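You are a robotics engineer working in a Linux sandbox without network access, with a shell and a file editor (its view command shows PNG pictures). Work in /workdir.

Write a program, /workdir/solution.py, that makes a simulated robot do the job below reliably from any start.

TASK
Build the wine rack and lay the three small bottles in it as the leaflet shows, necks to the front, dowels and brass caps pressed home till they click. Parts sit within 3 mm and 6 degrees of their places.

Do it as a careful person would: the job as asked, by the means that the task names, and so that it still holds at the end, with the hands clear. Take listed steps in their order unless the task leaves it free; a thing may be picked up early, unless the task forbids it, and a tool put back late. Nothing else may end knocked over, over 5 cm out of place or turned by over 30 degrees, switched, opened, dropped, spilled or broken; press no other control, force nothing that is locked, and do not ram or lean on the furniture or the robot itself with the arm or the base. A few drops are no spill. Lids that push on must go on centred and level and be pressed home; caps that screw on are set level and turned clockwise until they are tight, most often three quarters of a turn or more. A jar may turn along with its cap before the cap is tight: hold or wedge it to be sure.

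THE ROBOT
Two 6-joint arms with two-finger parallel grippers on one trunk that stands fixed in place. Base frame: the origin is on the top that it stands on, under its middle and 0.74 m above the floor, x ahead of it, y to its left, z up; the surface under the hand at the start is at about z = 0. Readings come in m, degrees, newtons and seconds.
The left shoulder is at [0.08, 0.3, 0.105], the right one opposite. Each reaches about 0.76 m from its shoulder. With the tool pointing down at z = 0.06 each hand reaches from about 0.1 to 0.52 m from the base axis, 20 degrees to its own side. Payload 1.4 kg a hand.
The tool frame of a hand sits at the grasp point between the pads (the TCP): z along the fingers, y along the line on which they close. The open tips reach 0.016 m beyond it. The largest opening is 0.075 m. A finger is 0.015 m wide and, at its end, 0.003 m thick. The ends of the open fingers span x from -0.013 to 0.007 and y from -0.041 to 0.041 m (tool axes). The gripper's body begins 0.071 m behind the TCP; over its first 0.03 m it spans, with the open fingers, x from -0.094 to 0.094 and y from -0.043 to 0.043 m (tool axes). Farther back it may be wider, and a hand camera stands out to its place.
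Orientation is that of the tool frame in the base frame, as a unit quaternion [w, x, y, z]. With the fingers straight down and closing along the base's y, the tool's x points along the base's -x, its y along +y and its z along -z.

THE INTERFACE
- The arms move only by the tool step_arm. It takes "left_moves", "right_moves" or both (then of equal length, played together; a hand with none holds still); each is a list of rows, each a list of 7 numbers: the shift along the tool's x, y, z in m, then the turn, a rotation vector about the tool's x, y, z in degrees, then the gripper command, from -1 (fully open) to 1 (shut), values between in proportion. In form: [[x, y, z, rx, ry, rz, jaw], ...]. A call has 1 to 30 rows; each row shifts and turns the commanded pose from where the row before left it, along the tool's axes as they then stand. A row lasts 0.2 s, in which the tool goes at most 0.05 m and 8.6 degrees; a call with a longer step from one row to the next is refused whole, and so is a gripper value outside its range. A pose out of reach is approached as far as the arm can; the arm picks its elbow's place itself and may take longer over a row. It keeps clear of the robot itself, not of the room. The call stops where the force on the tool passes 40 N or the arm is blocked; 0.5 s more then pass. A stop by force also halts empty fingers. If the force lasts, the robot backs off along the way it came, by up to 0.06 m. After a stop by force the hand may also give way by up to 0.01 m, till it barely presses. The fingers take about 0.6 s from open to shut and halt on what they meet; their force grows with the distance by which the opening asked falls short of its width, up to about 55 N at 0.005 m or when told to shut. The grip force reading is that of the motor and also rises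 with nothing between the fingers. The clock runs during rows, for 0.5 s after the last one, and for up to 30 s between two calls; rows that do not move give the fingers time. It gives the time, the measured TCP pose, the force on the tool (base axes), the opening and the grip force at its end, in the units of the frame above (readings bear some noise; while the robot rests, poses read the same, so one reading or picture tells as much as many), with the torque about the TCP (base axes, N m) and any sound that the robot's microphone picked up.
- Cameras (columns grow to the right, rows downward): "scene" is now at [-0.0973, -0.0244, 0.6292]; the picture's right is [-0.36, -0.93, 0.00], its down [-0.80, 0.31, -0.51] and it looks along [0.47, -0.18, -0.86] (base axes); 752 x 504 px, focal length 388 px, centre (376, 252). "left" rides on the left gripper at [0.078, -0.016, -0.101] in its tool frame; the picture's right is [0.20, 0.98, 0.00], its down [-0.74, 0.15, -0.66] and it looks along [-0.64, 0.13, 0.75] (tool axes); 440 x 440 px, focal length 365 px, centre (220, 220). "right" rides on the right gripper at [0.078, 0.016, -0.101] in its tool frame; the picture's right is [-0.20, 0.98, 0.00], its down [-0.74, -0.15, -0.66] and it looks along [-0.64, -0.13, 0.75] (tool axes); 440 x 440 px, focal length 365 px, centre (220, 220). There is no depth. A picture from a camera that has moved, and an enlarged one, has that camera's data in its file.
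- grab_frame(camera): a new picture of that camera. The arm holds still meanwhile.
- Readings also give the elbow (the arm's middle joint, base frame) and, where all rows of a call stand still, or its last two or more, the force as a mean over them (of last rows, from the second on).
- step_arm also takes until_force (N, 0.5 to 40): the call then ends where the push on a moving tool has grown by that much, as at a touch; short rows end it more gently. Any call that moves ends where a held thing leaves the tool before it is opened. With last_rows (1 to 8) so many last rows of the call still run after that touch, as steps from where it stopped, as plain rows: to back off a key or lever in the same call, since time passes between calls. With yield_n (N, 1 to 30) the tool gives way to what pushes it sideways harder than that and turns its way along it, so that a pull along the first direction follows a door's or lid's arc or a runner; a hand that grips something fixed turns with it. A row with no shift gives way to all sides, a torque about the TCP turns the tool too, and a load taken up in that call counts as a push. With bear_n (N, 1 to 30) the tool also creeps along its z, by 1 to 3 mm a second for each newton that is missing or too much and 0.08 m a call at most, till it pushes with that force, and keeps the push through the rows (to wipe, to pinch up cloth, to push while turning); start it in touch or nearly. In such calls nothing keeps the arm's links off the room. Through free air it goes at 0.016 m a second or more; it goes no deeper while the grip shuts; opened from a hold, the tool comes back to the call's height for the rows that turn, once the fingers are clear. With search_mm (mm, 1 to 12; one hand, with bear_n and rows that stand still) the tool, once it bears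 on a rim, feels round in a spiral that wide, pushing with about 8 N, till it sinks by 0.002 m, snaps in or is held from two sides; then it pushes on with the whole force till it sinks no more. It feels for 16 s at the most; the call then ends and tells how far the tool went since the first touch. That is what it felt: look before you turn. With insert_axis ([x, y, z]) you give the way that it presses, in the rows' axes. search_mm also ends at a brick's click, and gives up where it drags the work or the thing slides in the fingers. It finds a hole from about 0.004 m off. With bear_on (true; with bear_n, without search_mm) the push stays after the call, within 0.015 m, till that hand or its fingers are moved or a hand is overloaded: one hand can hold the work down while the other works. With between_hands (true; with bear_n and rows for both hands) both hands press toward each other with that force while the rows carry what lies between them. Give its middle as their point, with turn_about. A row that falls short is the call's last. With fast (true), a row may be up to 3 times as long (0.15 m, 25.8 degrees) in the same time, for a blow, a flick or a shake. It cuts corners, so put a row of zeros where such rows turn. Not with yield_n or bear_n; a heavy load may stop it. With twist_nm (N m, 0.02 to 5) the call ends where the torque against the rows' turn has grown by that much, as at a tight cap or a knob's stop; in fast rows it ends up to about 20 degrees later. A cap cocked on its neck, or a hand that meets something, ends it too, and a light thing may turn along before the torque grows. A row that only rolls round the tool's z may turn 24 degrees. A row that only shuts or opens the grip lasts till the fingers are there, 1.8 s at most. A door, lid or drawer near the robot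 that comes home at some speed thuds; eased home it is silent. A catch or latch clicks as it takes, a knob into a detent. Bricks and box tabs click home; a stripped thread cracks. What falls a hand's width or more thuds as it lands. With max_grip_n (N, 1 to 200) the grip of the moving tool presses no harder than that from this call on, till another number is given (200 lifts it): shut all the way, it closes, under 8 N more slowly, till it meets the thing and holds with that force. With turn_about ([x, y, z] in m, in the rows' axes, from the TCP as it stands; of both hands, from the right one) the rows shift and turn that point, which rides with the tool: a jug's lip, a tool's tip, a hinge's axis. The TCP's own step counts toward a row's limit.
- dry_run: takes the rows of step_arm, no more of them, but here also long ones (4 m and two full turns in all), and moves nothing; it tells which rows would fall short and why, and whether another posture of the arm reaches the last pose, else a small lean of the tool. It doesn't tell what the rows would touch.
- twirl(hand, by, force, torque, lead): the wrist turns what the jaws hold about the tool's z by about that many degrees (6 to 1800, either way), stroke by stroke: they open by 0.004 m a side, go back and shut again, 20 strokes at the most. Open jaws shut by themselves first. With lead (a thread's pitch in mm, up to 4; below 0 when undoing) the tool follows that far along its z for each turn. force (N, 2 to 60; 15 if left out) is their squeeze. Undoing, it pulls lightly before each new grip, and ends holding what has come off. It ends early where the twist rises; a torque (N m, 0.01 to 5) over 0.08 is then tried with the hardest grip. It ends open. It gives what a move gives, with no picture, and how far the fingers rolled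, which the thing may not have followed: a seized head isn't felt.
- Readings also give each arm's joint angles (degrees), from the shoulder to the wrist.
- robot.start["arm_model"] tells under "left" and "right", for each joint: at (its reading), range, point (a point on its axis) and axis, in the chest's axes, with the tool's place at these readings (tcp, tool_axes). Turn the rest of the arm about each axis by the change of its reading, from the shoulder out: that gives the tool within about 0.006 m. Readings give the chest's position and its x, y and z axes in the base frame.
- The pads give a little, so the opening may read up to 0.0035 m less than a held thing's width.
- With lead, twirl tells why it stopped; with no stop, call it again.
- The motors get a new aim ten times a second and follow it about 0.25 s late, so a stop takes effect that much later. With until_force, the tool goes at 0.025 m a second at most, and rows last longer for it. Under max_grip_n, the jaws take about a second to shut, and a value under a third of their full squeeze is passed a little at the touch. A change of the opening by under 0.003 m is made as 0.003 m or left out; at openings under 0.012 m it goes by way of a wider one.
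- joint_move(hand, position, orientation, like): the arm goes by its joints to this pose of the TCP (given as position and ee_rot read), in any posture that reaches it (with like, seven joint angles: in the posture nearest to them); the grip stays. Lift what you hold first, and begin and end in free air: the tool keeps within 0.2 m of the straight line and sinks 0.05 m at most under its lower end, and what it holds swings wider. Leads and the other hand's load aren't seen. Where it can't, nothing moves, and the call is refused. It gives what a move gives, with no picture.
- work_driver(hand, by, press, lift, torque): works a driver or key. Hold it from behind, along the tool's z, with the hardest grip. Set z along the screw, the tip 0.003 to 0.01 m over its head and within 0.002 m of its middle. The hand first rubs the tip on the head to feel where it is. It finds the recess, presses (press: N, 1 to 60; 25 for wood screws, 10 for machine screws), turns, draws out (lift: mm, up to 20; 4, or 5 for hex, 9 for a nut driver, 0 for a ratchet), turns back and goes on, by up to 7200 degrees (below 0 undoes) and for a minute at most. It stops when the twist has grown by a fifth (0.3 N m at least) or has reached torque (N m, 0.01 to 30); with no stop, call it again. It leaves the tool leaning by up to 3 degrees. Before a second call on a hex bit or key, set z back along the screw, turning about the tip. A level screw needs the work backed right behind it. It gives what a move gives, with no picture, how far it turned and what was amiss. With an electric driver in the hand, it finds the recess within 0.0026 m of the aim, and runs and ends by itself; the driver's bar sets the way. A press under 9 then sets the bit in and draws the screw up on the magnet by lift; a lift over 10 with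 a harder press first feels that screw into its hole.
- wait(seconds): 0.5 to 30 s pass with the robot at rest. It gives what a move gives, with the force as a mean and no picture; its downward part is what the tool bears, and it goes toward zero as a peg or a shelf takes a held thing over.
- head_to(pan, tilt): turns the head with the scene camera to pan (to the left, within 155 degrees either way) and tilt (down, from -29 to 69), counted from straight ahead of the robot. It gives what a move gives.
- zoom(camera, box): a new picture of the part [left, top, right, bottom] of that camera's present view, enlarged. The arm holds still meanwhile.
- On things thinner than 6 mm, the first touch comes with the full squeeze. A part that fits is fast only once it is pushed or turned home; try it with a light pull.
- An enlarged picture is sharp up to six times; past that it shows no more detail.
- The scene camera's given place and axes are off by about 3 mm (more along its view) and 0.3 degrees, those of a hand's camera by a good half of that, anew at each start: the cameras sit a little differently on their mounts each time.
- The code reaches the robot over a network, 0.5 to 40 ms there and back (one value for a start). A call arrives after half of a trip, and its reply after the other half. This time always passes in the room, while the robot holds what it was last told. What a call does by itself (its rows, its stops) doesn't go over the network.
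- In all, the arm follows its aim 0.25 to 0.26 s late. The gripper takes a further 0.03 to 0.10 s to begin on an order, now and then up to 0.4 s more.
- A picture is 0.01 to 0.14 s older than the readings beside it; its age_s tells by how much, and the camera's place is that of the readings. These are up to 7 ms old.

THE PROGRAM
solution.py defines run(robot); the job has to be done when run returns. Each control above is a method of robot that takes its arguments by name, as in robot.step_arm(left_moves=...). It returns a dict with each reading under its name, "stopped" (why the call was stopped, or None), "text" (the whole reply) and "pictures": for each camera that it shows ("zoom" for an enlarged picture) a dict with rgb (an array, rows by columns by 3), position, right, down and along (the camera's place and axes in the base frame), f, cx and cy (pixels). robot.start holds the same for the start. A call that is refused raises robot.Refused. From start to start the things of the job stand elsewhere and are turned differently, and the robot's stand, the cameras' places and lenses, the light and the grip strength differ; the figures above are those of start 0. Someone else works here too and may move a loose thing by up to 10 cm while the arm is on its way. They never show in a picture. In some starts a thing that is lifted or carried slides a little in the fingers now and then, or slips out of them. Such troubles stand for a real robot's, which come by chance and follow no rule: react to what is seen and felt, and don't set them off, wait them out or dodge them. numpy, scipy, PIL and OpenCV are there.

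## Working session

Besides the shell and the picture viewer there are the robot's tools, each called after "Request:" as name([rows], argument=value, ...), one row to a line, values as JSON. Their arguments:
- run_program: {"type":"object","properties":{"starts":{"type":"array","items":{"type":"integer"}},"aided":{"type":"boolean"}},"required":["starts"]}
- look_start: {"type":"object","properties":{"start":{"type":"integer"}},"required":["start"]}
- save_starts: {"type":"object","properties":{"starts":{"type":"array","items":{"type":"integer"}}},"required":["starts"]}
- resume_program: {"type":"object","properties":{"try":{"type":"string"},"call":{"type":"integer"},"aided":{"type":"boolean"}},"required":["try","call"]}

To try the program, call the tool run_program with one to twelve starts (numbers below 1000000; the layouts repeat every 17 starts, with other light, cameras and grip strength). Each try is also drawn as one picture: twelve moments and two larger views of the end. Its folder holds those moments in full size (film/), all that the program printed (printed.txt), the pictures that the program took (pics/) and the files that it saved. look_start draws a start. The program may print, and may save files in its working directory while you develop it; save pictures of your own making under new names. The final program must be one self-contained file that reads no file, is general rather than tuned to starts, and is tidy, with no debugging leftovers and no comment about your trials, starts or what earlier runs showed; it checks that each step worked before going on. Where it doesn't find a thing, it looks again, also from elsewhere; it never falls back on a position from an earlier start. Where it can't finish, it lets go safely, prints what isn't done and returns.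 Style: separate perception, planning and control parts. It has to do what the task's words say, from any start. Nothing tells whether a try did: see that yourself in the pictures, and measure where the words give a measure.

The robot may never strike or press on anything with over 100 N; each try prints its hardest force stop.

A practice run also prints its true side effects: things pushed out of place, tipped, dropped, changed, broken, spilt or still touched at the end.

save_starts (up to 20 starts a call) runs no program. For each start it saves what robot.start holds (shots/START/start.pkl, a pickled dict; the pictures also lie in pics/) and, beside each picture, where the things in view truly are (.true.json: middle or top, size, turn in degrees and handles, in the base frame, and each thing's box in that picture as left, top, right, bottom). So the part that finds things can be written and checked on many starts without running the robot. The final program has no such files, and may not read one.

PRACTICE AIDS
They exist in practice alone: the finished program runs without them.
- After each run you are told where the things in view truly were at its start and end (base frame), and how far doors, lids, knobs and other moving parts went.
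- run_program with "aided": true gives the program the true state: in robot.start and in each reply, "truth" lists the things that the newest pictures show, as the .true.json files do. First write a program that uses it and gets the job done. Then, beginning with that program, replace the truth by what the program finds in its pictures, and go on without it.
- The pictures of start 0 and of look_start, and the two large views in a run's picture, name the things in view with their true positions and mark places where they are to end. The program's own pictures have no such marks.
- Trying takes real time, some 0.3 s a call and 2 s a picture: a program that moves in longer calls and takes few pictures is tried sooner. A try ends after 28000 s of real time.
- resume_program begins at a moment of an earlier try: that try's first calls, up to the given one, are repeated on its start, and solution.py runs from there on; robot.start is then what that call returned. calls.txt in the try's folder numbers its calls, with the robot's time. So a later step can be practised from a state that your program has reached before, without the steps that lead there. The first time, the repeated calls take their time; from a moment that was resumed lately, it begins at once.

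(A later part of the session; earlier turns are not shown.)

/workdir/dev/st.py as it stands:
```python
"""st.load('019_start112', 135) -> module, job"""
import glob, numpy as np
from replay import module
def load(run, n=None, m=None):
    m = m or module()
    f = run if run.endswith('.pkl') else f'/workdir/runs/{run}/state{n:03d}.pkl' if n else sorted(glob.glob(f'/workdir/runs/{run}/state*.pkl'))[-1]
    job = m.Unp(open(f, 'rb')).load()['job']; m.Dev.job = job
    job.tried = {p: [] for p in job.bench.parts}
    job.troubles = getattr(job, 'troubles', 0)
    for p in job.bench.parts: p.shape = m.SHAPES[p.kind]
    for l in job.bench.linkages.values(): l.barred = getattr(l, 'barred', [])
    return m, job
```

```bash
cd /workdir; cat src/90_job*; cat dev/hooks.py; cat dev/mk.sh; cat dev/ed.py
```

```text
# ======================================================================================
# The job
# ======================================================================================

# Tool poses (x, y, z in m, heading and lean in degrees) from which the hands' cameras overlook the bench
OUTLOOKS = {"right": [(0.27, -0.12, 0.15, 50, 15), (0.24, -0.03, 0.16, 75, 30), (0.27, -0.26, 0.15, -30, 12)],
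            "left": [(0.24, 0.2, 0.16, -30, 15), (0.32, 0.2, 0.16, -85, 15)]}


class Job:
    """Decides what to do next from the state of the bench, and mends what goes wrong."""
    MOST_STEPS, MOST_TROUBLES, MOST_DRAGS = 120, 10, 6

    def __init__(self, robot):
        self.bench = Bench()
        self.skills = Skills(robot, self.bench)
        self.arms, self.eyes = self.skills.arms, self.skills.eyes
        self.tried, self.inspected = {part: [] for part in self.bench.parts}, set()
        self.drags, self.troubles, self.calibrated = 0, 0, False
        self.mishaps = (Missed, robot.Refused, np.linalg.LinAlgError)

    def park(self):
        for arm in sorted(self.arms.values(), key=lambda arm: -np.abs(arm.angles - PARKED[arm.hand]).max()):
            if np.abs(arm.angles - PARKED[arm.hand]).max() > 5 * DEG:
                self.skills.go(arm, PARKED[arm.hand])

    def survey(self):
        """Finds all parts with the scene camera, with the arms out of its way."""
        self.park()
        self.arms["right"].sweep([ASIDE])
        view = self.eyes.mosaic()
        self.bench.review(view, "scene", insist=self.troubles > 2)
        self.inspected.clear()
        self.arms["right"].sweep([[ASIDE[0], PARKED["right"]]])

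    def tour(self):
        """Looks the bench over with the hands' cameras, which also shows how far the arms are off their readings."""
        for hand, outlooks in OUTLOOKS.items():
            arm = self.arms[hand]
            for *point, heading, lean in outlooks:
                T = shift(*point) @ tool_turn(heading * DEG, lean * DEG)
                self.skills.travel(arm, arm.reach(Planner(self.bench).clear_of_all(hand, T)))
                view = self.eyes.shot(hand)
                for part, support in self.bench.look(view, hand).items():
                    if support < GONE:
                        self.bench.refute(part)
                self.bench.search(view, hand, 1.3 if self.calibrated else 1.0)
        self.calibrated = True

    def facing(self):
        """The plinth's pose for building: between the boards, with its front to the robot."""
        boards, now = [board.pose for board in self.bench.known(*BOARDS)], self.bench.plinth.pose
        if len(boards) < 2:
            return level(*now[:2, 3], 0, -np.pi / 2)
        x, y = np.mean([T[:2, 3] for T in boards], 0)
        return level(x - 0.04, y, 0, np.mean([bearing(T[:, 0]) for T in boards]) - np.pi / 2)

    def carry(self, part, goals, place=None):
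        """Makes the next move of a part's route to one of the goal poses; tells whether there is a route."""
        if part.toppled and part not in self.inspected:
            self.inspected.add(part)
            self.skills.inspect(part)
        planner = Planner(self.bench, part)
        if place and part.kind in RAILS and not part.upright:
            goals, place = planner.tipping_places(), None
        _, start, end, last = planner.route(goals, place is not None, self.tried[part])
        if start is None:
            return False
        self.tried[part].append((start.hand, start.grasp))
        arm = self.skills.pick(part, start)
        if last and place:
            self.skills.fit(arm, place)
        else:
            self.skills.put_down(arm, [end.pose])
        return True

    def clear(self, part, keep_out=()):
        """Moves a loose part out of these circles and away from where the plinth is and is to be."""
        keep_out = [*keep_out, *((T[:3, 3], 0.175) for T in (self.bench.plinth.pose, self.facing()))]
        planner = Planner(self.bench, part)
        return self.carry(part, planner.resting_places(part.middle, planner.stances()[0], 8, keep_out))

    def loose(self, *kinds):
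        return [part for part in self.bench.known(*kinds) if part.state == "loose" and part.kind not in ["plinth", *FIXTURES]]

    def adopt(self):
        """Takes on a loose part that is found in a free place."""
        for place in self.bench.free_places():
            for part in self.loose(place.kind):
                aside, up = place.error(inv(self.bench.plinth.pose) @ part.pose)
                if aside < 5 * MM and up < 9 * MM:
                    part.attach(self.bench.plinth, part.pose, spread(1, 1))
                    self.bench.fill(place, part)
                    return True
        return False

    def flaw(self, place):
        """What is amiss with the part in a place, if anything."""
        aside, up = place.error(inv(self.bench.plinth.pose) @ place.part.pose)
        if place.clicks and not place.part.clicked:
            return "did not click"
        if place.clicks and place.part.state == "built in":
            return None
        if up > 2.4 * MM:
            return "is not fully down"
        return "is not square" if aside > (2.2 if place.local[2, 3] < 20 * MM or place.kind in BOTTLES else 4) * MM else None

    def fitted(self, *kinds):
        return [place for place in chain(*self.bench.steps) if place.part and place.part.state == "fitted" and (not kinds or place.kind in kinds)]

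    def mend(self):
        for place in self.fitted():
            if place.mends < 2 and self.flaw(place):
                place.mends += 1
                if hold := Planner(self.bench, place.part).purchase():
                    self.skills.mend(place, hold)
                    return True
        return False

    def make_room(self):
        """Clears the plinth's surroundings and drags it to where the arms work well and its front faces the robot."""
        plinth, places, target = self.bench.plinth, self.bench.free_places(), self.facing()
        now, kinds = plinth.pose, [place.kind for place in places]
        far, askew = norm(now[:2, 3] - target[:2, 3]) > 35 * MM, abs(bearing((inv(target) @ now)[:, 0])) > 10 * DEG
        cramped = far and any(place.kind == "dowel" and cramped_spot((now @ place.local)[:3, 3]) for place in places)
        due = (far or askew) and self.drags < self.MOST_DRAGS and not any(place.part for place in self.bench.steps[2])
        course = drag_course(now, target if due else now)
        for part in self.loose():
            skin = apply(part.pose, part.shape.skin)
            near = min(plinth.shape.distance(apply(inv(T), skin)).min() for T in course) < 8 * MM
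            if near and (part.kind not in kinds or cramped) and self.clear(part):
                return True
        if cramped:
            course = drag_course(now, shift(*(target - now)[:3, 3]) @ now)[:3]
        for place in self.fitted(*(["dowel"] if cramped else RAILS)) if due else ():
            self.drags += 1
            if hold := Planner(self.bench, place.part).handle(course):
                self.skills.drag(place, hold, target)
                return True
        return False

    def build(self):
        """Takes a part to a free place, or else moves something that keeps it from being taken."""
        plinth, places = self.bench.plinth, self.bench.free_places()
        if places[0].kind in ("dowel", "post", "cap"):
            places.sort(key=lambda place: -norm((plinth.pose @ place.local)[:2, 3] - (0.06, -0.3)))
        for place in places:
            home = plinth.pose @ place.local
            for part in sorted(self.loose(place.kind), key=lambda part: (not part.upright, norm(part.middle - home[:3, 3]))):
                if self.carry(part, [home], place):
                    return True
        return any(self.work_free(part) for part in self.loose(*(place.kind for place in places)))

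    def work_free(self, part):
        """Makes room for the fingers at a part, by moving a neighbour or by sliding the part itself."""
        def gap(other):
            return other.shape.distance(apply(inv(other.pose) @ part.pose, part.shape.skin)).min()

        def clear(other):
            return self.clear(other, [(part.middle, part.shape.reach + 0.11)])

        neighbours = sorted((other for other in self.loose() if other is not part and gap(other) < 70 * MM), key=gap)
        if any(Planner(self.bench, part, [other]).holds(part.pose) and clear(other) for other in neighbours):
            return True
        if (part.toppled or part.kind in RAILS) and (plan := Planner(self.bench, part).slide()):
            self.skills.slide(part, *plan)
            return True
        return any(map(clear, neighbours))

    def advance(self):
        """Does the next piece of work; tells whether there was any."""
        bench = self.bench
        if bench.stale:
            self.survey()
        if not self.calibrated:
            self.tour()
            return True
        needed = ["plinth"] + [place.kind for place in bench.free_places()]
        if bench.lost("plinth") or bench.lost(*needed) and not self.loose(*needed):
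            self.tour()
            if bench.lost("plinth") or not self.loose(*needed):
                raise Missed(f"the {bench.lost(*needed)[0].kind} is nowhere to be seen")
        if self.adopt() or self.mend() or bench.free_places() and (self.make_room() or self.build()):
            return True
        if bench.free_places():
            raise Missed(f"there is no way to fit the {bench.free_places()[0].kind}")
        return False

    def free_hands(self):
        """Lifts the hands off what they were at, and sets down what they hold."""
        for arm in self.arms.values():
            if np.abs(arm.angles - PARKED[arm.hand]).max() > 5 * DEG:
                arm.relax()
                with suppress(Missed):
                    self.skills.feel(arm)
                with suppress(Missed):
                    self.skills.rise(arm)
            for _ in range(2):
                if part := arm.load:
                    planner = Planner(self.bench, part)
                    goals = [T for stance in planner.stances() for T in planner.resting_places(part.middle, stance, 16)]
                    with suppress(Missed):
                        self.skills.put_down(arm, goals)
            if arm.load:
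                self.skills.unload(arm)

    def work(self):
        """Goes on till a last survey shows nothing more to do, or too many troubles come in a row."""
        checked = False
        for _ in range(self.MOST_STEPS):
            try:
                if self.troubles:
                    self.free_hands()
                busy, self.troubles = self.advance(), 0
                if checked and not busy:
                    return
                checked = not busy
                self.bench.stale |= checked
            except self.mishaps as trouble:
                print(f"Trouble: {trouble}.")
                self.troubles, self.bench.stale = self.troubles + 1, True
                if self.troubles == self.MOST_TROUBLES:
                    break
        for step in (self.free_hands, self.park):
            with suppress(*self.mishaps):
                step()

    def report(self):
        for place in chain(*self.bench.steps):
            if flaw := self.flaw(place) if place.part else "is not in its place":
                print(f"Not done: a {place.kind} {flaw}.")


def run(robot):
    job = Job(robot)
    job.work()
    job.report()


# ---------------- development hooks ----------------
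import pickle, time, os, sys, traceback, functools, glob
np.set_printoptions(precision=1, suppress=True, linewidth=200)
NAMES = {'limestone plinth': 'plinth', 'two bottle back rail': 'low back rail', 'two bottle neck rail': 'low neck rail', 'one bottle back rail': 'top back rail', 'one bottle neck rail': 'top neck rail', 'brass post cap': 'cap', 'rack post': 'post', 'beech dowel': 'dowel', 'small rose bottle': 'rose', 'small merlot bottle': 'merlot', 'small chardonnay bottle': 'chardonnay'}
class Dev:
    n = 0; t = 0; troubles = 0; robot = None; depth = 0; pics = 0; truth = []; log = None; job = None; heard = []
def say(*a):
    if Dev.log is None: Dev.log = open('dev.txt', 'a')
    print('%d %.0fs' % (Dev.n, Dev.t), ' ' * Dev.depth, *a, file=Dev.log); Dev.log.flush()
class Proxy:
    def __getattr__(self, name):
        if name.startswith('__'): raise AttributeError(name)
        if name in ('start', 'Refused'): return getattr(Dev.robot, name)
        def call(**kw):
            r = getattr(Dev.robot, name)(**kw)
            Dev.n += 1; Dev.t = r.get('t', Dev.t); Dev.last = r if 't' in r else Dev.last
            if r.get('truth'): Dev.truth = r['truth']
            for l in r['text'].splitlines():
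                if l.startswith('heard'): say('!!', l)
            if r.get('stopped'): say('!! stopped', r['stopped'])
            s = dict(r); s['pictures'] = {c: {k: v for k, v in p.items() if k != 'rgb'} for c, p in r.get('pictures', {}).items()}
            with open('log.pkl', 'ab') as f: pickle.dump((Dev.n, name, kw, s), f)
            return r
        return call
def pname(p): return p.kind.replace(' rail', '').replace(' ', '_') + (str([q for q in Dev.job.bench.parts if q.kind == p.kind].index(p)) if p.kind in ('dowel', 'post', 'cap') else '')
def short(a):
    if isinstance(a, Part): return pname(a) + str(np.round(a.middle * 1e3).astype(int))
    if isinstance(a, Hold): return 'hold(%s lean %d x %d z %d slack %.0f cost %.1f head %d roll %d)' % (a.hand, np.degrees(np.arctan2(a.grasp.tool[0, 2], -a.grasp.tool[2, 2])), a.grasp.tool[0, 3] * 1e3, a.grasp.tool[2, 3] * 1e3, a.slack * 1e3, a.cost, np.degrees(bearing(-a.tool[:, 0])), np.degrees(a.tool[2, 1]))
    if isinstance(a, Arm): return a.hand
    if isinstance(a, Place): return 'place(%s %d %d)' % (a.kind, a.local[0, 3] * 1e3, a.local[1, 3] * 1e3)
    return ''
def trace(cls, name, after=None, quiet=False):
    f = getattr(cls, name)
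    @functools.wraps(f)
    def g(self, *a, **k):
        if not quiet: say(name, *map(short, a))
        Dev.depth += 1
        try: r = f(self, *a, **k)
        except Missed as e:
            if not getattr(e, 'said', 0): say('** ', e); e.said = 1; Dev.troubles += 1
            raise
        finally: Dev.depth -= 1
        if after: say(' ' + name + ':', after(self, r, *a, **k))
        return r
    setattr(cls, name, g)
def rel(p):
    pl = Dev.job.bench.plinth; T = inv(pl.pose) @ p.pose
    return '%s at %s ax %s' % (pname(p), T[:3, 3] * 1e3, np.degrees(T[:2, 2]) if p.kind not in BOTTLES else np.degrees(T[[0, 2], 2])) + (' yaw %.1f' % np.degrees(wrap(bearing(T[:, 0]), np.pi)) if p.kind in RAILS else '')
def terr(p):
    c = [q for q in Dev.truth if NAMES.get(q['name']) == p.kind and norm(p.middle - q['centre']) < .02]
    return 'err %s' % ((p.middle - min(c, key=lambda q: norm(p.middle - q['centre']))['centre']) * 1e3) if c else ''
def state(arm):
    return 'F %s gap %.1f ' % (np.array(Dev.last[arm.hand + '_force']), arm.gap * 1e3) + (rel(arm.load) + ' ' + terr(arm.load) if arm.load else 'tool %s' % (arm.tool[:3, 3] * 1e3))
def inhand(arm):
    T = inv(arm.load.offset); return 'inhand %s lean %.1f roll %.1f' % (T[:3, 3] * 1e3, np.degrees(np.arctan2(T[0, 2], -T[2, 2])), np.degrees(T[1, 2]))
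_look = Bench.look
def look(self, view, camera, slide=None):
    before = {p: p.middle for p in self.known()}; t = time.process_time()
    if Dev.keep: pickle.dump((self, camera, slide, View(view.rgb, view.f, view.c, view.T)), open('look%03d.pkl' % Dev.n, 'wb'))
    s = _look(self, view, camera, slide); t = time.process_time() - t
    out = []
    for p, v in s.items():
        if p.kind == 'finger':
            if v < .5: out.append('fin %.2f' % v)
        elif p.state == 'held' or v < .6 or norm(p.middle - before[p]) > .001 or len(s) < 6:
            out.append('%s %.2f' % (pname(p), v) + (' d%s' % ((p.middle - before[p]) * 1e3) if norm(p.middle - before[p]) > .0005 else ''))
    say('look', camera, 'f%d n%d cpu%.1f' % (view.f, len(s), t), '|'.join(out))
    im = view.rgb.copy(); back = inv(self.cameras[camera].pose)
    parts = self.known() + (self.linkages[camera].fingers if camera in SIDE else [])
    cov = [(a, back @ b, c) for a, b, c in self.covers(camera, parts)]; Ms = [(p.shape, back @ p.pose, 0.) for p in parts]
    for i, (sh, M, _) in enumerate(Ms):
        P = apply(M, sh.skin)
        if not (view.inside(view.pixels(P)) & (P[:, 2] > .02)).any(): continue
        X, D, W = visible_edges(view, sh, M, Ms[:i] + Ms[i + 1:] + cov, 4)
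        for u in np.round(project_edges(view, M, X, D)[0]).astype(int): im[u[1], u[0]] = (0, 255, 255)
    cv2.imwrite('v%03d.jpg' % Dev.n, im[..., ::-1], [cv2.IMWRITE_JPEG_QUALITY, 93, cv2.IMWRITE_JPEG_SAMPLING_FACTOR, cv2.IMWRITE_JPEG_SAMPLING_FACTOR_444])
    return s
Bench.look = look
def errors(job):
    out = []
    for q in Dev.truth:
        c = job.bench.known(NAMES.get(q['name'], '?'))
        if c:
            p = min(c, key=lambda p: norm(p.middle - q['centre'])); e = (p.middle - q['centre']) * 1e3
            if norm(e) > 4: out.append('%s %s' % (pname(p), e))
    return ' '.join(out)
for n in ('grip', 'unload', 'put_down', 'thread', 'drag', 'lay', 'mend', 'slide'): trace(Skills, n)
trace(Skills, 'true_up', lambda s, r, arm, *a: state(arm), True)
trace(Bench, 'refute'); trace(Skills, 'inspect', lambda s, r, p: short(p) + ' ' + terr(p))
trace(Job, 'clear')
trace(Skills, 'fit', lambda s, r, arm, place: rel(place.part) + ' ' + terr(place.part) + ' plinth ' + terr(s.bench.plinth) if place.part else 'NOT PLACED')
trace(Skills, 'seat', lambda s, r, arm, *a: state(arm), True)
_refit = Bench.refit
def refit(self, view, camera, part):
    before = part.pose; r = _refit(self, view, camera, part); d = untwist(inv(before) @ part.pose)
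    if norm(d) > 1e-9 or part.state != 'held': say('~~ refit', pname(part), part.state, '%.2f' % r, (part.pose - before)[:3, 3] * 1e3, np.degrees(d[3:]))
    return r
Bench.refit = refit
_see = Skills.see
def see(self, camera, *a, **k):
    try: return _see(self, camera, *a, **k)
    finally:
        if camera in SIDE and self.arms[camera].load: say('  ' + inhand(self.arms[camera]), terr(self.arms[camera].load))
Skills.see = see
trace(Skills, 'see', None, True); trace(Skills, 'go', None, True); trace(Skills, 'pick', None, True)
trace(Arm, 'close', lambda s, r, *a: state(s), True)
trace(Arm, 'land', lambda s, r, *a: state(s), True)
trace(Arm, 'push', lambda s, r, *a: '%.0f ' % a[2] + state(s), True)
trace(Arm, 'haul', lambda s, r, T, *a: 'miss %s %.1fdeg ' % ((T[:3, 3] - s.tool[:3, 3]) * 1e3, np.degrees(untwist(T @ inv(s.tool))[5])) + state(s), True)
trace(Arm, 'aim', lambda s, r, *a, **k: 'off %.1f ' % (r[1] * 1e3) + state(s), True)
trace(Job, 'survey', lambda s, r: 'lost %s ' % [p.kind for p in s.bench.lost()] + errors(s))
trace(Job, 'tour', lambda s, r: ' '.join('%s off %s cam %s' % (h, np.degrees(s.bench.belief.mean[s.bench.linkages[h].offsets]), s.bench.belief.mean[s.bench.cameras[h].block][:3] * 1e3) for h in SIDE))
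trace(Job, 'free_hands')
_advance = Job.advance
class Stop(Exception): pass
def advance(self):
    tried, self.tried, mishaps, self.mishaps = self.tried, {}, self.mishaps, None
    for v in self.eyes.lenses.values(): v.cache = {}; v.__dict__.pop('tone', None)
    with open('state%03d.pkl' % Dev.n, 'wb') as f: pickle.dump({'job': self, 'n': Dev.n}, f)
    self.tried, self.mishaps = tried, mishaps
    done = sum(bool(p.part) for s in self.bench.steps for p in s)
    say('== advance', done, 'cpu %.0f' % time.process_time(), errors(self))
    if done >= CFG.get('stop', 99) or Dev.troubles >= CFG.get('troubles', 99): raise Stop()
    for p in self.fitted():
        if self.flaw(p) and p.mends < 2: say('?? flaw', self.flaw(p), rel(p.part), terr(p.part))
    return _advance(self)
Job.advance = advance
_sweep = Arm.sweep
def sweep(self, legs, *a, **k):
    """drop test: opens the jaws part way along a carry"""
    drops = CFG.get('drops')
    if drops and self.load and self.load.state == 'held':
        if not hasattr(Dev, 'rng'):
            Dev.rng = np.random.default_rng(int(abs(Dev.robot.start['pictures']['scene']['position'][0]) * 1e7)); Dev.plan = {kinds: n for kinds, n in drops}
        for kinds in Dev.plan:
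            if any(s in self.load.kind for s in kinds.split()) and Dev.plan[kinds] > 0 and Dev.rng.random() < .6:
                Dev.plan[kinds] -= 1; follow = self.follow
                def cut(path, **kw):
                    del self.follow; n = max(2, int(len(path) * Dev.rng.uniform(.15, .95))); cmds = self.lead(path)
                    say('DROP', short(self.load), 'at', apply(self.linkage.at(path[n - 1]) @ self.load.offset, self.load.shape.middle) * 1e3)
                    self.send(cmds + cmds[-1:], [self.jaw] * max(n - 1, 1) + [jaw_for(self.width + .02)] * (len(cmds) + 1 - max(n - 1, 1)))
                self.follow = cut; break
    return _sweep(self, legs, *a, **k)
Arm.sweep = sweep
trace(Job, 'advance', None, True)
class Unp(pickle.Unpickler):
    def find_class(self, m, n): return globals()[n] if n in globals() and isinstance(globals()[n], type) and not m.startswith(('numpy', 'scipy')) else super().find_class(m, n)
_run = run
def run(robot):
    Dev.robot, Dev.last, Dev.keep = robot, robot.start, CFG.get('keep')
    pickle.dump(dict(robot.start), open('start.pkl', 'wb'))
    if __name__ not in sys.modules or not hasattr(sys.modules[__name__], 'Job'):
        import types; m = types.ModuleType(__name__); m.__dict__.update(globals()); sys.modules[__name__] = m
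    try:
        if robot.start.get('t', 1) > 0 and 'resume' in CFG:
            d = Unp(open(CFG['resume'], 'rb')).load(); job = Dev.job = d['job']; Dev.n = d['n']
            job.tried = {p: [] for p in job.bench.parts}; job.mishaps = (Missed, robot.Refused)
            for p in job.bench.parts: p.shape = SHAPES[p.kind]
            for l in job.bench.linkages.values(): l.barred = getattr(l, 'barred', [])
            if 'exec' in CFG: exec(CFG['exec'], globals(), {'job': job})
            job.work(); job.report()
        else:
            init = Job.__init__
            def hooked(self, r): Dev.job = self; init(self, r)
            Job.__init__ = hooked
            _run(Proxy())
    except Stop: pass
    except Exception: say(traceback.format_exc()); print(traceback.format_exc()[-600:])
    job = Dev.job
    print('done', sum(bool(p.part) for s in job.bench.steps for p in s), 'troubles', Dev.troubles, 't', Dev.t, 'cpu %.0f' % time.process_time(), 'MB', __import__('resource').getrusage(0).ru_maxrss // 1024)
#!/bin/bash
# mk.sh 'dict(stop=4)' builds the dev solution; mk.sh final builds the clean one
cd /workdir
if [ "$1" = final ]; then cat src/[1-9]*.py > solution.py; else (cat src/[1-9]*.py dev/hooks.py; echo "CFG = ${1:-dict()}") > solution.py; fi
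python -m py_compile solution.py && echo built
import glob
def path(k): return glob.glob(f'/workdir/src/{k}_*.py')[0] if str(k).isdigit() else k
def sub(k, old, new, count=1):
    p=path(k);s=open(p).read(); assert s.count(old)==count,(p,old[:80],s.count(old)); open(p,'w').write(s.replace(old,new))
def between(k, a, b, new):
    p=path(k);s=open(p).read();i=s.index(a);j=s.index(b,i+1) if b else len(s);open(p,'w').write(s[:i]+new+s[j:])
```

```bash
cd /workdir; cat src/70_arm* src/75_eyes*; cat dev/g3.py; cat dev/ps.py
```

```text
# ======================================================================================
# Control: one arm, with its joints' friction and play made up for
# ======================================================================================

class Missed(Exception):
    """A step did not go as it should have."""


def eased(count):
    """Shares of a way for count rows, gentle at both ends."""
    speed = np.minimum(np.minimum(np.arange(count) + 0.6, np.arange(count)[::-1] + 0.4), 2.6)
    return np.cumsum(speed) / speed.sum()


def jaw_for(gap):
    return float(np.clip(1 - 2 * gap / FULL_GAP, -1, 1))


class Arm:
    """Moves one arm through link angles; the command leads each joint by what its friction and play take."""
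    STIFFNESS = np.array([80, 80, 80, 10, 10, 10])
    PLAY = np.array([0.2, 0.04, 0.04, 0.06, 0.1, 0.1]) * DEG
    STRAIN = np.array([1, 1, 1, 1.5, 1.5, 1.5]) * DEG
    SLACK = np.array([0.08, 0.08, 0.08, 0.12, 0.12, 0.15]) * DEG

    def __init__(self, robot, hand, linkage):
        self.robot, self.hand, self.linkage = robot, hand, linkage
        self.jaw, self.squeeze, self.clicked = -1.0, 200, False
        self.load, self.width, self.weight = None, 0.0, 0.0
        self.bias, self.way, self.stiction = np.zeros(6), np.zeros(6), np.array([0.47, 0.55, 0.55, 0.5, 0.62, 0.7]) * DEG
        self.read(robot.start)
        self.command, self.anchored = self.motors.copy(), False

    @property
    def angles(self):
        return self.linkage.angles

    @property
    def tool(self):
        return self.linkage.pose

    def read(self, reply, before=None):
        w, *xyz = reply[self.hand + "_ee_rot"]
        self.gap, self.motors = reply[self.hand + "_finger_gap"], np.delete(reply[self.hand + "_joint angles"], 2) * DEG
        self.clicked |= any(line.startswith("heard") and ("snap" in line or "click" in line) for line in reply["text"].splitlines())
        self.sense(pose(Rotation.from_quat([*xyz, w]).as_matrix(), reply[self.hand + "_position"]), before)

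    def sense(self, reading, before=None):
        """Takes the joints from a reading of the tool's pose; within their play the links stay where they were before."""
        angles = inverse(self.hand, reading)
        self.reading, self.motors = reading, self.motors if angles is None else angles
        before = next(a for a in (before, self.angles, self.motors) if a is not None)
        self.linkage.update(np.clip(before, self.motors - self.PLAY, self.motors + self.PLAY), self.gap)

    def effects(self, points, angles):
        """How points that ride with the tool (three rows each) and then its turn follow the joints."""
        T, joints, axes = forward(self.hand, angles)
        return np.concatenate([np.cross(axes, p - joints).T for p in apply(T, points)] + [axes.T])

    def give(self, point, wrench, angles):
        """By how much the commands must lead the joints for a force through a point of the tool and a torque (room axes)."""
        return self.effects([point], angles).T @ wrench / self.STIFFNESS

    def lags(self, angles):
        """How far the commands lead the motors to carry the load, and how much farther to move them."""
        droop = self.give(np.zeros(3), self.weight * np.eye(6)[2], angles)
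        return self.bias + droop, self.stiction + 0.12 * np.abs(weight_torques(self.hand, angles) / self.STIFFNESS - droop)

    def anchor(self):
        """Sets the robot's own commanded pose, which the rows build on, to the one kept here."""
        T = forward(self.hand, self.command)[0]
        *xyz, w = Rotation.from_matrix(T[:3, :3]).as_quat()
        try:
            self.read(self.robot.joint_move(hand=self.hand, position=T[:3, 3].tolist(), orientation=[w, *xyz],
                                            like=np.insert(self.command / DEG, 2, 0).tolist()))
            self.anchored = True
        except self.robot.Refused:
            self.anchored = False

    def send(self, commands, jaws=None, before=None):
        """Plays joint commands as rows."""
        if not self.anchored:
            self.anchor()
        rows, last = [], self.command
        for command, jaw in zip(commands, np.broadcast_to(self.jaw if jaws is None else jaws, len(commands))):
            command = np.clip(command, JOINT_LOW - DEG, JOINT_HIGH + DEG)
            for count in range(1, 200):
                poses = [forward(self.hand, last + (command - last) * k / count)[0] for k in range(count + 1)]
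                steps = np.array([untwist(inv(A) @ B) for A, B in zip(poses, poses[1:])])
                if norm(steps[:, :3]).max() < 0.049 and norm(steps[:, 3:]).max() < 8.5 * DEG:
                    break
            rows += [([*step[:3], *step[3:] / DEG, float(jaw)], last + (command - last) * (k + 1) / count)
                     for k, step in enumerate(steps)]
            last = command
        for first in range(0, len(rows), 30):
            batch = rows[first:first + 30]
            reply = self.robot.step_arm(**{self.hand + "_moves": [row for row, _ in batch]}, max_grip_n=self.squeeze)
            self.command, self.jaw = batch[-1][1], batch[-1][0][6]
            self.read(reply, before)
            if reply["stopped"] or "out of reach" in reply["text"]:
                self.command, self.anchored = self.motors + self.lags(self.angles)[0], False
                self.way = np.zeros(6)
                self.linkage.barred += [self.reading] * ("would meet" in reply["text"])
                raise Missed(reply["stopped"] or "the arm fell short")

    def lead(self, path):
        """The commands that take the links along a path of angles; a joint that goes a little farther keeps its lead."""
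        commands, command, links = [], self.command.copy(), self.angles.copy()
        span, (droop, friction) = np.abs(np.array(path) - links).max(0), self.lags(links)
        taut = (span < 4 * DEG) & (self.way * (command - self.motors - droop) > friction - 0.5 * DEG)
        for target in path:
            error, (droop, friction) = target - links, self.lags(target)
            onward = error * self.way > 0
            moving = (np.abs(error) > self.SLACK) | onward
            self.way = np.where(moving, np.sign(error), self.way)
            fresh = target + droop + self.way * (friction + self.PLAY - 0.08 * DEG * (span < 0.8 * DEG))
            command = np.where(onward & taut, command + error, np.where(moving, fresh, command))
            links = np.where(moving, target, links)
            commands.append(command)
        return commands

    def follow(self, path, free=True):
        """Follows a path of link angles; in free air the joints that moved show their lag."""
        start, motors, commands = self.angles, self.motors, self.lead(path)
        self.send(commands + commands[-1:], before=path[-5] if len(path) > 5 else start)
        if free:
            droop, friction = self.lags(self.angles)
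            if np.abs(self.command - self.motors - droop - self.way * friction).max() > 1.2 * DEG:
                self.send(commands[-1:], before=self.angles)
            surplus = self.command - self.motors - droop - self.way * friction
            moved = (np.abs(self.motors - motors) > 0.5 * DEG) & (np.abs(path[-1] - path[len(path) // 2 - 1]) > 0.3 * DEG)
            self.bias += 0.2 * moved * np.clip(surplus, -0.6 * DEG, 0.6 * DEG)
            self.stiction += 0.08 * moved * self.way * np.clip(surplus, -0.4 * DEG, 0.4 * DEG)

    def sweep(self, legs):
        """Goes along legs, each a list of link angles, straight in the joints and slowing between the legs."""
        path = [self.angles]
        for leg in filter(None, legs):
            corners = np.array([path[-1], *leg])
            fine = np.concatenate([np.linspace(a, b, 4, endpoint=False) for a, b in zip(corners, corners[1:])] + [corners[-1:]])
            way = [forward(self.hand, angles)[0] for angles in fine]
            steps = np.array([untwist(inv(A) @ B) for A, B in zip(way, way[1:])])
            rows = np.r_[0, np.cumsum(np.maximum(norm(steps[:, :3]) / 0.04, norm(steps[:, 3:]) / (7 * DEG)) + 1e-6)]
            shares = eased(int(rows[-1] + min(rows[-1] + 1, 3)))
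            path += list(np.transpose([np.interp(shares * rows[-1], rows, joint) for joint in fine.T]))
        self.follow(path[1:])

    def reach(self, T):
        angles = self.linkage.solve(T)
        if joint_room(angles) < -1.5 * DEG:
            raise Missed("a pose is out of reach")
        return angles

    def straight(self, T, speed):
        """The link angles, row by row, of a straight way to the tool pose T."""
        start = self.tool
        step = untwist(inv(start) @ T)
        rows = max(norm(step[:3]), 0.15 * norm(step[3:]), 0.35 * np.abs(self.reach(T) - self.angles)[:3].max()) / (0.2 * speed)
        return [self.reach(blend(start, T, k)) for k in eased(int(rows + min(rows + 1, 2)))]

    def glide(self, T, speed=0.06, free=True):
        self.follow(self.straight(T, speed), free)

    def arrive(self, T, within, free=True):
        """Glides to T, and makes up for what is then missing, with less and less claim, unless something holds it back."""
        for attempt in range(6):
            error = untwist(inv(self.tool) @ T)
            if max(norm(error[:3]), 0.05 * norm(error[3:])) < within + 0.3 * MM * attempt:
                break
            droop, friction = self.lags(self.angles)
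            if attempt and (np.abs(self.command - self.motors - droop) > friction + self.STRAIN).any():
                break
            self.glide(T, free=free and not attempt)

    def aim(self, T, points, within, landing=True, tries=5):
        """Trims the joints, the wrist's above all, till the points are right above their places at T.

        For a landing they are to be where the shoulder alone would lower them to these; gives its turn for that.
        """
        for attempt in range(tries + 1):
            error, G = self.reach(T) - self.angles, self.effects(points, self.angles)
            heights = np.zeros(len(G), bool)
            heights[2:-3:3] = True
            down = G[:, 1] / G[heights, 1].mean() if landing else heights
            across = G - np.outer(down, G[heights].mean(0))
            across *= np.r_[np.tile([1, 1, 0.5], len(points)), [0.02] * 3][:, None]
            left = (across @ error).reshape(-1, 3)
            off = norm(left[:-1]).max()
            if off < within and norm(left[-1]) < 0.02 * 2 * DEG or attempt == tries:
                return (G[heights] @ error).mean() / G[heights, 1].mean(), off
            effort = np.array([0.2, 10, 0.35, 0.02, 0.02, 0.005]) * np.where(error * self.way < 0, 1.5, 1)
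            change = np.linalg.lstsq(np.r_[across, np.diag(effort)], np.r_[left.ravel(), np.zeros(6)], rcond=None)[0]
            change[np.abs(change) < self.SLACK] = 0
            if change.any():
                self.follow([self.angles + change])

    def land(self, drop, depth):
        """Lowers the tool by this turn of the shoulder, then goes straight on by that depth."""
        touch = self.angles + drop * np.eye(6)[1]
        deep = self.reach(shift(z=-depth) @ self.linkage.at(touch))
        extra = np.eye(6)[1] * 0.3 * DEG
        self.follow([*np.linspace(self.angles, touch + extra, 4)[1:], *np.linspace(touch + extra, deep + extra, 4)], free=False)

    def push(self, T, point, force, rows=4):
        """Heads for T and presses down through a point of the tool, as the joints' springs need it."""
        give, (droop, friction) = self.give(point, -force * np.eye(6)[2], self.angles), self.lags(self.angles)
        goal = self.reach(T) + droop + give + friction * np.eye(6)[1]
        self.way = np.zeros(6)
        self.send([*np.linspace(self.command, goal, rows + 1)[1:], goal])

    def haul(self, T, point, wrench, speed):
        """Goes straight to T against a drag that takes this force through a point of the tool and this torque."""
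        path = self.straight(T, speed)
        commands = [command + self.give(point, wrench, angles) for command, angles in zip(self.lead(path), path)]
        self.way = np.zeros(6)
        self.send([*np.linspace(self.command, commands[0], 4)[1:], *commands[1:], commands[-1]])

    def relax(self):
        """Stops pushing on anything."""
        still, self.way = self.motors + self.lags(self.angles)[0], np.zeros(6)
        self.send([(self.command + still) / 2, still])

    def open(self, gap):
        self.send([self.command] * 3, jaw_for(gap))

    def close(self, force):
        self.squeeze = force
        self.send([self.command] * 3, 1.0)


# ======================================================================================
# Perception: taking the pictures
# ======================================================================================

class Eyes:
    """Takes pictures with the three cameras and feeds them to the bench."""
    HEAD = {"pan": -12, "tilt": 55}

    def __init__(self, robot, bench, arms):
        self.robot, self.bench, self.arms, self.lenses = robot, bench, arms, {}
        for hand, arm in arms.items():
            view = View.of(robot.start["pictures"][hand])
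            bench.cameras[hand].local, self.lenses[hand] = inv(arm.reading) @ view.T, view
            bench.accept(bench.match(view, hand, arm.linkage.fingers, arm.linkage.fingers))
        robot.head_to(**self.HEAD)

    def picture(self, camera, box=None):
        if box is None:
            view = self.lenses[camera] = View.of(self.robot.grab_frame(camera=camera)["pictures"][camera])
        else:
            view = View.of(self.robot.zoom(camera=camera, box=[int(edge) for edge in box])["pictures"]["zoom"])
        if camera in self.arms:
            self.arms[camera].sense(view.T @ inv(self.bench.cameras[camera].local))
        else:
            self.bench.cameras[camera].local = view.T
        return view

    def box(self, camera, points, margin):
        """The part of a camera's view that takes in these points with a margin round them, or None for all of it."""
        lens, P = self.lenses[camera], apply(inv(self.bench.cameras[camera].pose), points)
        uv = lens.pixels(P)
        share = max(((np.ptp(uv, axis=0) + 2 * margin * lens.f / P[:, 2].mean()) / lens.size).max(), 1 / 6)
        size = np.round(lens.size * share)
        low = np.clip(np.round((uv.min(0) + uv.max(0) - size) / 2), 0, lens.size - size)
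        return (*low, *(low + size)) if share < 0.8 else None

    def shot(self, camera, points=None):
        """A picture, a close one if points are given."""
        return self.picture(camera, None if points is None else self.box(camera, np.reshape(points, (-1, 3)), 25 * MM))

    def mosaic(self):
        """One sharp picture of the whole work area from the scene camera."""
        view = self.picture("scene")
        uv = view.pixels(apply(inv(view.T), list(product(*WORK_AREA.T, (0, 0.09)))))
        whole, size = view.crop(uv, 4).scaled(1000), np.array([94, 63]) * min(round(view.f / 131), 8)
        low, high = np.clip([uv.min(0) + 8, uv.max(0) - 8], 0, view.size).astype(int)
        starts = [np.linspace(a, max(b - step, a), -((a - b) // step)).astype(int) for a, b, step in zip(low, high, size)]
        for corner in product(*starts):
            whole.paste(self.picture("scene", (*corner, *(corner + size))))
        return whole


import st, numpy as np, sys
from itertools import product
np.set_printoptions(precision=0, suppress=True, linewidth=200)
m, job = st.load('026_start243', 151); b = job.bench; DEG = m.DEG; MM = .001
d = [p for p in b.known('dowel') if p.toppled][0]
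print(d.middle * 1e3, d.pose[:3, 2] * 100, [(p.kind, p.middle * 1e3) for p in b.known('post')])
P = m.Planner(b, d, b.known('post'))
def best(tip, gap, label, n=4):
    for hand in m.SIDE:
        out = []
        for az, tilt, spin in product(range(0, 360, 20), (0, 10, 20, 30, 40, 50, 60), range(0, 360, 20)):
            if tilt == 0 and az: continue
            R = m.rot(m.rot(m.EZ, az * DEG) @ m.EY, -tilt * DEG) @ m.tool_turn(spin * DEG, 0)[:3, :3]
            T = m.pose(R, tip - R @ (0, 0, .014))
            q = P.angles(hand, T)
            if q is None or q[2] < 24 * DEG: continue
            q2 = P.angles(hand, m.above(T, -.006), 0)
            if q2 is None: continue
            room = min(P.own_room(hand, q, gap), P.own_room(hand, q2, gap))
            if room > -.005 and P.relief.over(m.apply(T, m.hand_skin(hand, q)), 3) > .002 and P.relief.over(m.apply(T, m.finger_skin(gap)), 1) > -.001:
                out.append((room * 1e3, az, tilt, spin, q / DEG))
        out.sort(key=lambda e: -e[0])
        print(label, hand, len(out)); [print('   %.0f' % o[0], *o[1:]) for o in out[:n]]
best(d.middle + (-.002, .031, -.001), .001, 'far end')
best(d.middle + (-.002, .031, .004), .001, 'far end high')
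best(d.middle + (-.011, .018, -.001), .001, 'side')
"""ps.py RUN [N] [steps]: plays the job on from a saved state with the skills replaced by their planned outcomes (checks ways too)"""
import sys,time,numpy as np,st
def play(m,job,steps=12,verbose=True):
    b=job.bench;S=m.Skills;log=[]
    def say(*a):
        log.append(' '.join(map(str,a)))
        if verbose: print('  ',*a,flush=True)
    for a in job.arms.values(): a.linkage.update(m.PARKED[a.hand],.075);a.load=None
    def go(self,arm,angles,gap=None):
        load=np.zeros((0,3)) if arm.load is None else m.apply(arm.load.offset,arm.load.shape.skin)
        legs=m.Planner(b).way(arm.hand,arm.angles,angles,arm.gap,gap or arm.gap,load)
        if legs is None: raise m.Missed('no free way')
        arm.gap=arm.gap if gap is None else gap;arm.linkage.update(angles,arm.gap)
    def glide(self,T,*a,**k): self.linkage.update(self.reach(T),self.gap)
    def close(self,f): self.gap=self.want
    def open_(self,g): self.gap=g
    _grip=S.grip
    def grip(self,part,hold):
        say('grip',m.short(part),m.short(hold),'room %.0f'%(1e3*m.Planner(b).own_room(hold.hand,self.arms[hold.hand].reach(hold.tool),hold.opening)));self.arms[hold.hand].want=hold.grasp.width-.0012;return _grip(self,part,hold)
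    def thread(self,arm,place,spin): glide(arm,b.plinth.pose@place.local@spin@m.inv(arm.load.offset));say('fit',m.short(place))
    def seat(self,arm,place,spin): arm.load.clicked=True
    def drag(self,place,hold,target):
        say('drag',m.short(place),m.short(hold));b.plinth.attach(None,target if not place.clicks else m.shift(*(target-b.plinth.pose)[:3,3])@b.plinth.pose,m.spread(1,1))
    _put=S.put_down
    def put(self,arm,goals):
        p=arm.load;_put(self,arm,goals);say('put',m.short(p),'up %.2f roll %.0f'%(p.pose[2,2],np.degrees(m.roll_of(p.pose))))
    def slide(self,part,perch,way):
        arm=self.arms[perch.hand];self.approach(part,perch,False);say('slide',m.short(part),m.short(perch),way*1e3,'room %.0f'%(1e3*m.Planner(b).own_room(perch.hand,arm.reach(perch.tool),perch.grasp.width)))
        glide(arm,m.shift(*way)@m.above(perch.tool,.045));b.set_down(part,m.shift(*way)@part.pose)
    nothing=lambda *a,**k:None
    S.go,S.grip,S.thread,S.lay,S.seat,S.drag,S.put_down,S.slide=go,grip,thread,thread,seat,drag,put,slide
    S.see=lambda *a,**k:{};S.inspect=nothing;m.Arm.glide=m.Arm.arrive=glide;m.Arm.aim=lambda *a,**k:(0,0);m.Arm.close=close;m.Arm.open=open_;m.Arm.relax=nothing
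    m.say=nothing;m.Job.survey=m.Job.tour=nothing;job.calibrated=True
    for k in range(steps):
        b.stale=False;t=time.process_time()
        try:
            if not m._advance(job): say('DONE');break
        except m.Missed as e:
            say('**',e)
            job.troubles+=1
            if job.troubles>3: break
            job.free_hands()
        if time.process_time()-t>6: say('cpu %.0f'%(time.process_time()-t))
    return log
def from_bench(s):
    m,job=st.load('022_start119',1);b=m.Unp(open(f'/workdir/dev/bench{s}.pkl','rb')).load()
    job.bench=job.skills.bench=job.eyes.bench=b;job.tried={p:[] for p in b.parts}
    for p in b.parts:p.shape=m.SHAPES[p.kind]
    for h,a in job.arms.items(): a.linkage=b.linkages[h];a.linkage.barred=[]
    if b.plinth.pose[:,0]@m.turn(m.EZ,-135*m.DEG)[:,0]<0: b.plinth.reframe(b.plinth.pose@m.turn(m.EZ,np.pi))
    return m,job
if __name__=='__main__':
    m,job=from_bench(sys.argv[1]) if sys.argv[1].isdigit() else st.load(sys.argv[1],int(sys.argv[2]) if len(sys.argv)>2 else None)
    play(m,job,int(sys.argv[3]) if len(sys.argv)>3 else 8)
```

```bash
cd /workdir; cat src/10_geometry*
```

```text
from contextlib import contextmanager, suppress
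from functools import cache, cached_property
from itertools import chain, filterfalse, islice, product, takewhile

import cv2
import numpy as np
from scipy.spatial.transform import Rotation

# ======================================================================================
# Geometry: poses are 4 x 4 matrices, twists are three shifts and a rotation vector
# ======================================================================================

MM = 0.001
DEG = np.pi / 180
EX, EY, EZ = np.eye(3)


def rot(axis, angle):
    return cv2.Rodrigues(np.asarray(axis, float) * angle)[0]


def pose(R=np.eye(3), p=(0, 0, 0)):
    T = np.eye(4)
    T[:3, :3], T[:3, 3] = R, p
    return T


def shift(x=0.0, y=0.0, z=0.0):
    return pose(p=(x, y, z))


def about(point, yaw):
    """A turn about the upright through a point."""
    return shift(*point) @ turn(EZ, yaw) @ shift(*-point)


def above(T, height):
    return shift(z=height) @ T


def turn(axis, angle):
    return pose(rot(axis, angle))


def level(x, y, z, yaw=0.0):
    return pose(rot(EZ, yaw), (x, y, z))


def inv(T):
    return pose(T[:3, :3].T, -T[:3, :3].T @ T[:3, 3])


def apply(T, X):
    return np.asarray(X) @ T[:3, :3].T + T[:3, 3]


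def norm(v):
    return np.sqrt((np.asarray(v, float) ** 2).sum(-1))


def unit(v):
    return np.asarray(v, float) / np.maximum(norm(v), 1e-12)[..., None]


def wrap(angle, period=2 * np.pi):
    return (angle + period / 2) % period - period / 2


def bearing(v):
    return np.arctan2(v[1], v[0])


def twist(v):
    return pose(rot(v[3:6], 1.0), v[:3])


def untwist(T):
    return np.r_[T[:3, 3], Rotation.from_matrix(T[:3, :3]).as_rotvec()]


def adjoint(T):
    """Takes a twist in the frame T to the same motion as a twist of the outer frame."""
    A = np.zeros((6, 6))
    A[:3, :3] = A[3:, 3:] = T[:3, :3]
    A[:3, 3:] = np.cross(T[:3, 3], T[:3, :3].T).T
    return A


def blend(A, B, k):
    """The pose a share k of the way from A to B."""
    return A @ twist(k * untwist(inv(A) @ B))


def line_samples(a, b, step):
    a, b = np.asarray(a, float), np.asarray(b, float)
    n = max(1, int(round(norm(b - a) / step)))
    return a + (b - a) * (np.arange(n)[:, None] + 0.5) / n, np.tile(unit(b - a), (n, 1))


def circle_samples(centre, radius, step):
    n = max(12, int(round(2 * np.pi * radius / step)))
    a = (np.arange(n) + 0.5) * 2 * np.pi / n
    out = np.c_[np.cos(a), np.sin(a), np.zeros(n)]
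    return np.asarray(centre) + radius * out, np.c_[-out[:, 1], out[:, 0], out[:, 2]], out


class Shape:
    """A solid made of boxes (low, high), cylinders along z (radius, bottom, top) and hulls (normals, limits)."""

    def __init__(self, boxes=(), cylinders=(), hulls=(), corners=()):
        self.boxes = np.array(boxes, float).reshape(-1, 2, 3)
        self.cylinders = np.array(cylinders, float).reshape(-1, 3)
        self.hulls = [(np.r_[np.eye(3), -np.eye(3)], np.r_[high, -low]) for low, high in self.boxes] + list(hulls)
        corners = np.array([*corners, *self.boxes.reshape(-1, 3),
                            *(c for r, a, b in self.cylinders for c in ((-r, -r, a), (r, r, b)))])
        self.low, self.high = corners.min(0), corners.max(0)
        self.middle, self.reach = (self.low + self.high) / 2, norm(self.high - self.low) / 2

    def hides(self, eye, X, grow):
        """Which of the points X the solid, grown by that much, covers as seen from the eye (own frame)."""
        d = eye - X
        hit = np.zeros(len(X), bool)
        for normals, limits in self.hulls:
            rate = d @ normals.T + 1e-12
            t = (limits + grow - X @ normals.T) / rate
            hit |= np.where(rate < 0, t, 0).max(1) < np.where(rate > 0, t, 1).min(1)
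        for radius, bottom, top in self.cylinders:
            dd, dx = (d[:, :2] ** 2).sum(1) + 1e-12, (d[:, :2] * X[:, :2]).sum(1)
            root = np.sqrt(np.maximum(dx * dx - dd * ((X[:, :2] ** 2).sum(1) - (radius + grow) ** 2), 0))
            a, b = (np.array([[bottom - grow], [top + grow]]) - X[:, 2]) / (d[:, 2] + 1e-12)
            hit |= (np.maximum(np.maximum((-dx - root) / dd, np.minimum(a, b)), 0)
                    < np.minimum(np.minimum((-dx + root) / dd, np.maximum(a, b)), 1))
        return hit

    def distance(self, X):
        """Signed distance of points (own frame) from the boxes and cylinders."""
        gaps = [np.maximum(low - X, X - high) for low, high in self.boxes]
        gaps += [np.stack([np.hypot(X[:, 0], X[:, 1]) - r, np.maximum(a - X[:, 2], X[:, 2] - b)], -1)
                 for r, a, b in self.cylinders]
        return np.min([norm(np.maximum(gap, 0)) + np.minimum(gap.max(-1), 0) for gap in gaps], 0)

    def top(self, T, X):
        """The heights of the solid's flat-faced pieces at the pose T over these places; zero beside them."""
        X, height = apply(inv(T), X * (1, 1, 0)), np.zeros(len(X))
        for normals, limits in self.hulls:
            rate = normals @ T[2, :3] + 1e-12
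            t = (limits - X @ normals.T) / rate
            low, high = t[:, rate < 0].max(1), t[:, rate > 0].min(1)
            height = np.maximum(height, high * (low < high))
        return height

    @cached_property
    def core(self):
        """The skin, drawn in toward the long axis."""
        size = self.high - self.low
        return self.middle + (self.skin - self.middle) * np.where(size == size.max(), 1, 0.4)

    def outward(self, X):
        """The directions away from the solid's core at points of its surface."""
        depth = (self.high - self.low).min() / 2
        return unit(X - np.clip(X, self.low + depth, self.high - depth))

    def outline(self, eye, step):
        """Visible edge points, their tangents and their weights (own frame)."""
        X, D, W = zip(*self.edges(eye, step))
        W = np.concatenate([np.full(len(x), w) for x, w in zip(X, W)])
        X, D = np.concatenate(X), np.concatenate(D)
        seen = ~self.hides(eye, X, -0.5 * MM)
        return X[seen], D[seen], W[seen]


class Turned(Shape):
    """A body of revolution about z; its profile lists (radius, z, weight as a crease) in mm."""

    def __init__(self, profile, cylinders):
        super().__init__(cylinders=np.array(cylinders) * MM)
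        self.profile = np.array(profile, float) * [MM, MM, 1]
        side = np.diff(self.profile[:, :2], axis=0)
        self.normals = unit(np.c_[side[:, 1], -side[:, 0]])
        self.radius, self.length = self.profile[:, :2].max(0)
        heights = np.linspace(0, self.length, int(self.length / (6 * MM)) + 2)
        radii = np.interp(heights, self.profile[1:-1, 1] + 1e-9 * np.arange(len(profile) - 2), self.profile[1:-1, 0])
        self.skin = np.concatenate([circle_samples([0, 0, z], r, 8 * MM)[0] for r, z in zip(radii, heights)])

    def edges(self, eye, step):
        reach = np.hypot(eye[0], eye[1]) + 1e-9
        for (r0, z0, _), (r1, z1, _), (nr, nz) in zip(self.profile, self.profile[1:], self.normals):
            c = (nr * r0 - nz * (eye[2] - z0)) / (nr * reach) if abs(nr) > 1e-6 else 2
            if abs(c) < 1 and np.hypot(r1 - r0, z1 - z0) > 0.4 * step:
                for a in bearing(eye) + np.arccos(c) * np.array([-1, 1]):
                    u = np.array([np.cos(a), np.sin(a)])
                    yield *line_samples([*(r0 * u), z0], [*(r1 * u), z1], step), 1.0
        for (r, z, crease), below, above in zip(self.profile[1:-1], self.normals, self.normals[1:]):
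            X, D, out = circle_samples([0, 0, z], r, step)
            sight = eye - X
            view = np.c_[(sight * out).sum(1), sight[:, 2]]
            a, b = view @ below > 0, view @ above > 0
            if below[0] * above[1] - below[1] * above[0] > 1e-6:
                yield X[a != b], D[a != b], 1.0
            if crease:
                yield X[a & b], D[a & b], crease


class Bar(Shape):
    """A side profile (x, z) drawn out along y, with upright holes (x, y, top, radius); all in mm."""

    def __init__(self, profile, width, boxes, holes=()):
        self.profile, self.half = np.array(profile, float) * MM, width / 2 * MM
        super().__init__([([x0 * MM, -self.half, 0], [x1 * MM, self.half, top * MM]) for x0, x1, top in boxes])
        self.holes = np.array(holes, float).reshape(-1, 4) * MM
        rim = np.concatenate([line_samples(p, q, 8 * MM)[0] for p, q in zip(self.profile, np.roll(self.profile, -1, 0))])
        self.skin = np.concatenate([np.insert(np.r_[rim, self.profile], 1, y, 1) for y in (-self.half, 0, self.half)])

    @cache
    def creases(self, step):
        """Points and tangents along all edges, the two faces that meet at each, and the faces' normals and limits."""
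        P, side = np.insert(self.profile, 1, 0, 1), self.half * EY
        Q, count = np.roll(P, -1, 0), len(P)
        normals = np.r_[unit(np.cross(EY, Q - P)), [-EY, EY]]
        lines = [(P[i] + s * side, Q[i] + s * side, (i, count + (s > 0))) for i in range(count) for s in (-1, 1)]
        lines += [(P[i] - side, P[i] + side, (i, (i - 1) % count)) for i in range(count) if normals[i] @ normals[(i - 1) % count] < 0.8]
        X, D = zip(*(line_samples(a, b, step) for a, b, _ in lines))
        faces = np.repeat([pair for *_, pair in lines], [len(x) for x in X], 0)
        return np.concatenate(X), np.concatenate(D), faces, normals, (normals * np.r_[P, [-side, side]]).sum(1)

    def edges(self, eye, step):
        X, D, faces, normals, limits = self.creases(2 ** (round(4 * np.log2(step)) / 4))
        front = normals @ eye > limits
        shown, foot = front[faces].sum(1), (faces == 0).any(1) & ~front[0]
        for chosen, weight in (((shown > 0) & foot, 0.3), (shown == 2, 0.6), ((shown == 1) & ~foot, 1.0)):
            yield X[chosen], D[chosen], weight
        for x, y, top, radius in self.holes:
            if not 0 < eye[2] < top:
                yield *circle_samples([x, y, top if eye[2] > 0 else 0], radius, step * 0.6)[:2], 1.0


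class Group(Shape):
    """Bars at poses that keep their sides along the axes."""

    def __init__(self, *members):
        self.members = members
        super().__init__([np.sort(apply(T, box), 0) for bar, T in members for box in bar.boxes])
        self.skin = np.concatenate([apply(T, bar.skin) for bar, T in members])

    def edges(self, eye, step):
        for bar, T in self.members:
            for X, D, weight in bar.edges(apply(inv(T), eye), step):
                yield apply(T, X), D @ T[:3, :3].T, weight


class Loft(Shape):
    """Rectangles (z, x0, x1, y0, y1) in mm, from high z to low, joined by flat faces; the first ones give edges."""

    def __init__(self, sections, edged):
        self.rings = np.array([[(x0, y0, z), (x1, y0, z), (x1, y1, z), (x0, y1, z)] for z, x0, x1, y0, y1 in sections]) * MM
        self.edged, hulls = edged, []
        for a, b in zip(self.rings, self.rings[1:]):
            normals = np.r_[unit(np.cross(b - a, np.roll(a, -1, 0) - a)), [EZ, -EZ]]
            hulls.append((normals, (normals * np.r_[a, a[:1], b[:1]]).sum(1)))
        super().__init__(hulls=hulls, corners=self.rings.reshape(-1, 3))
        lines = [(a[k], b[k]) for a, b in zip(self.rings, self.rings[1:]) for k in range(4)]
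        lines += [(a[k] + share * (a[k + 1] - a[k]), b[k] + share * (b[k + 1] - b[k]))
                  for a, b in zip(self.rings, self.rings[1:]) for k in (0, 2) for share in (1 / 3, 2 / 3)]
        self.skin = np.concatenate([self.rings[0]] + [line_samples(a, b, 7 * MM)[0] for a, b in lines])

    def edges(self, eye, step):
        for i, (a, b, (normals, limits)) in enumerate(zip(self.rings[:self.edged], self.rings[1:], self.hulls)):
            front = normals @ eye > limits
            for k in range(4):
                if front[k] != front[(k - 1) % 4]:
                    yield *line_samples(a[k], b[k], step), 1.0
                if i == 0 and front[k] != front[4]:
                    yield *line_samples(a[k], a[(k + 1) % 4], step / 3), 1.0
```

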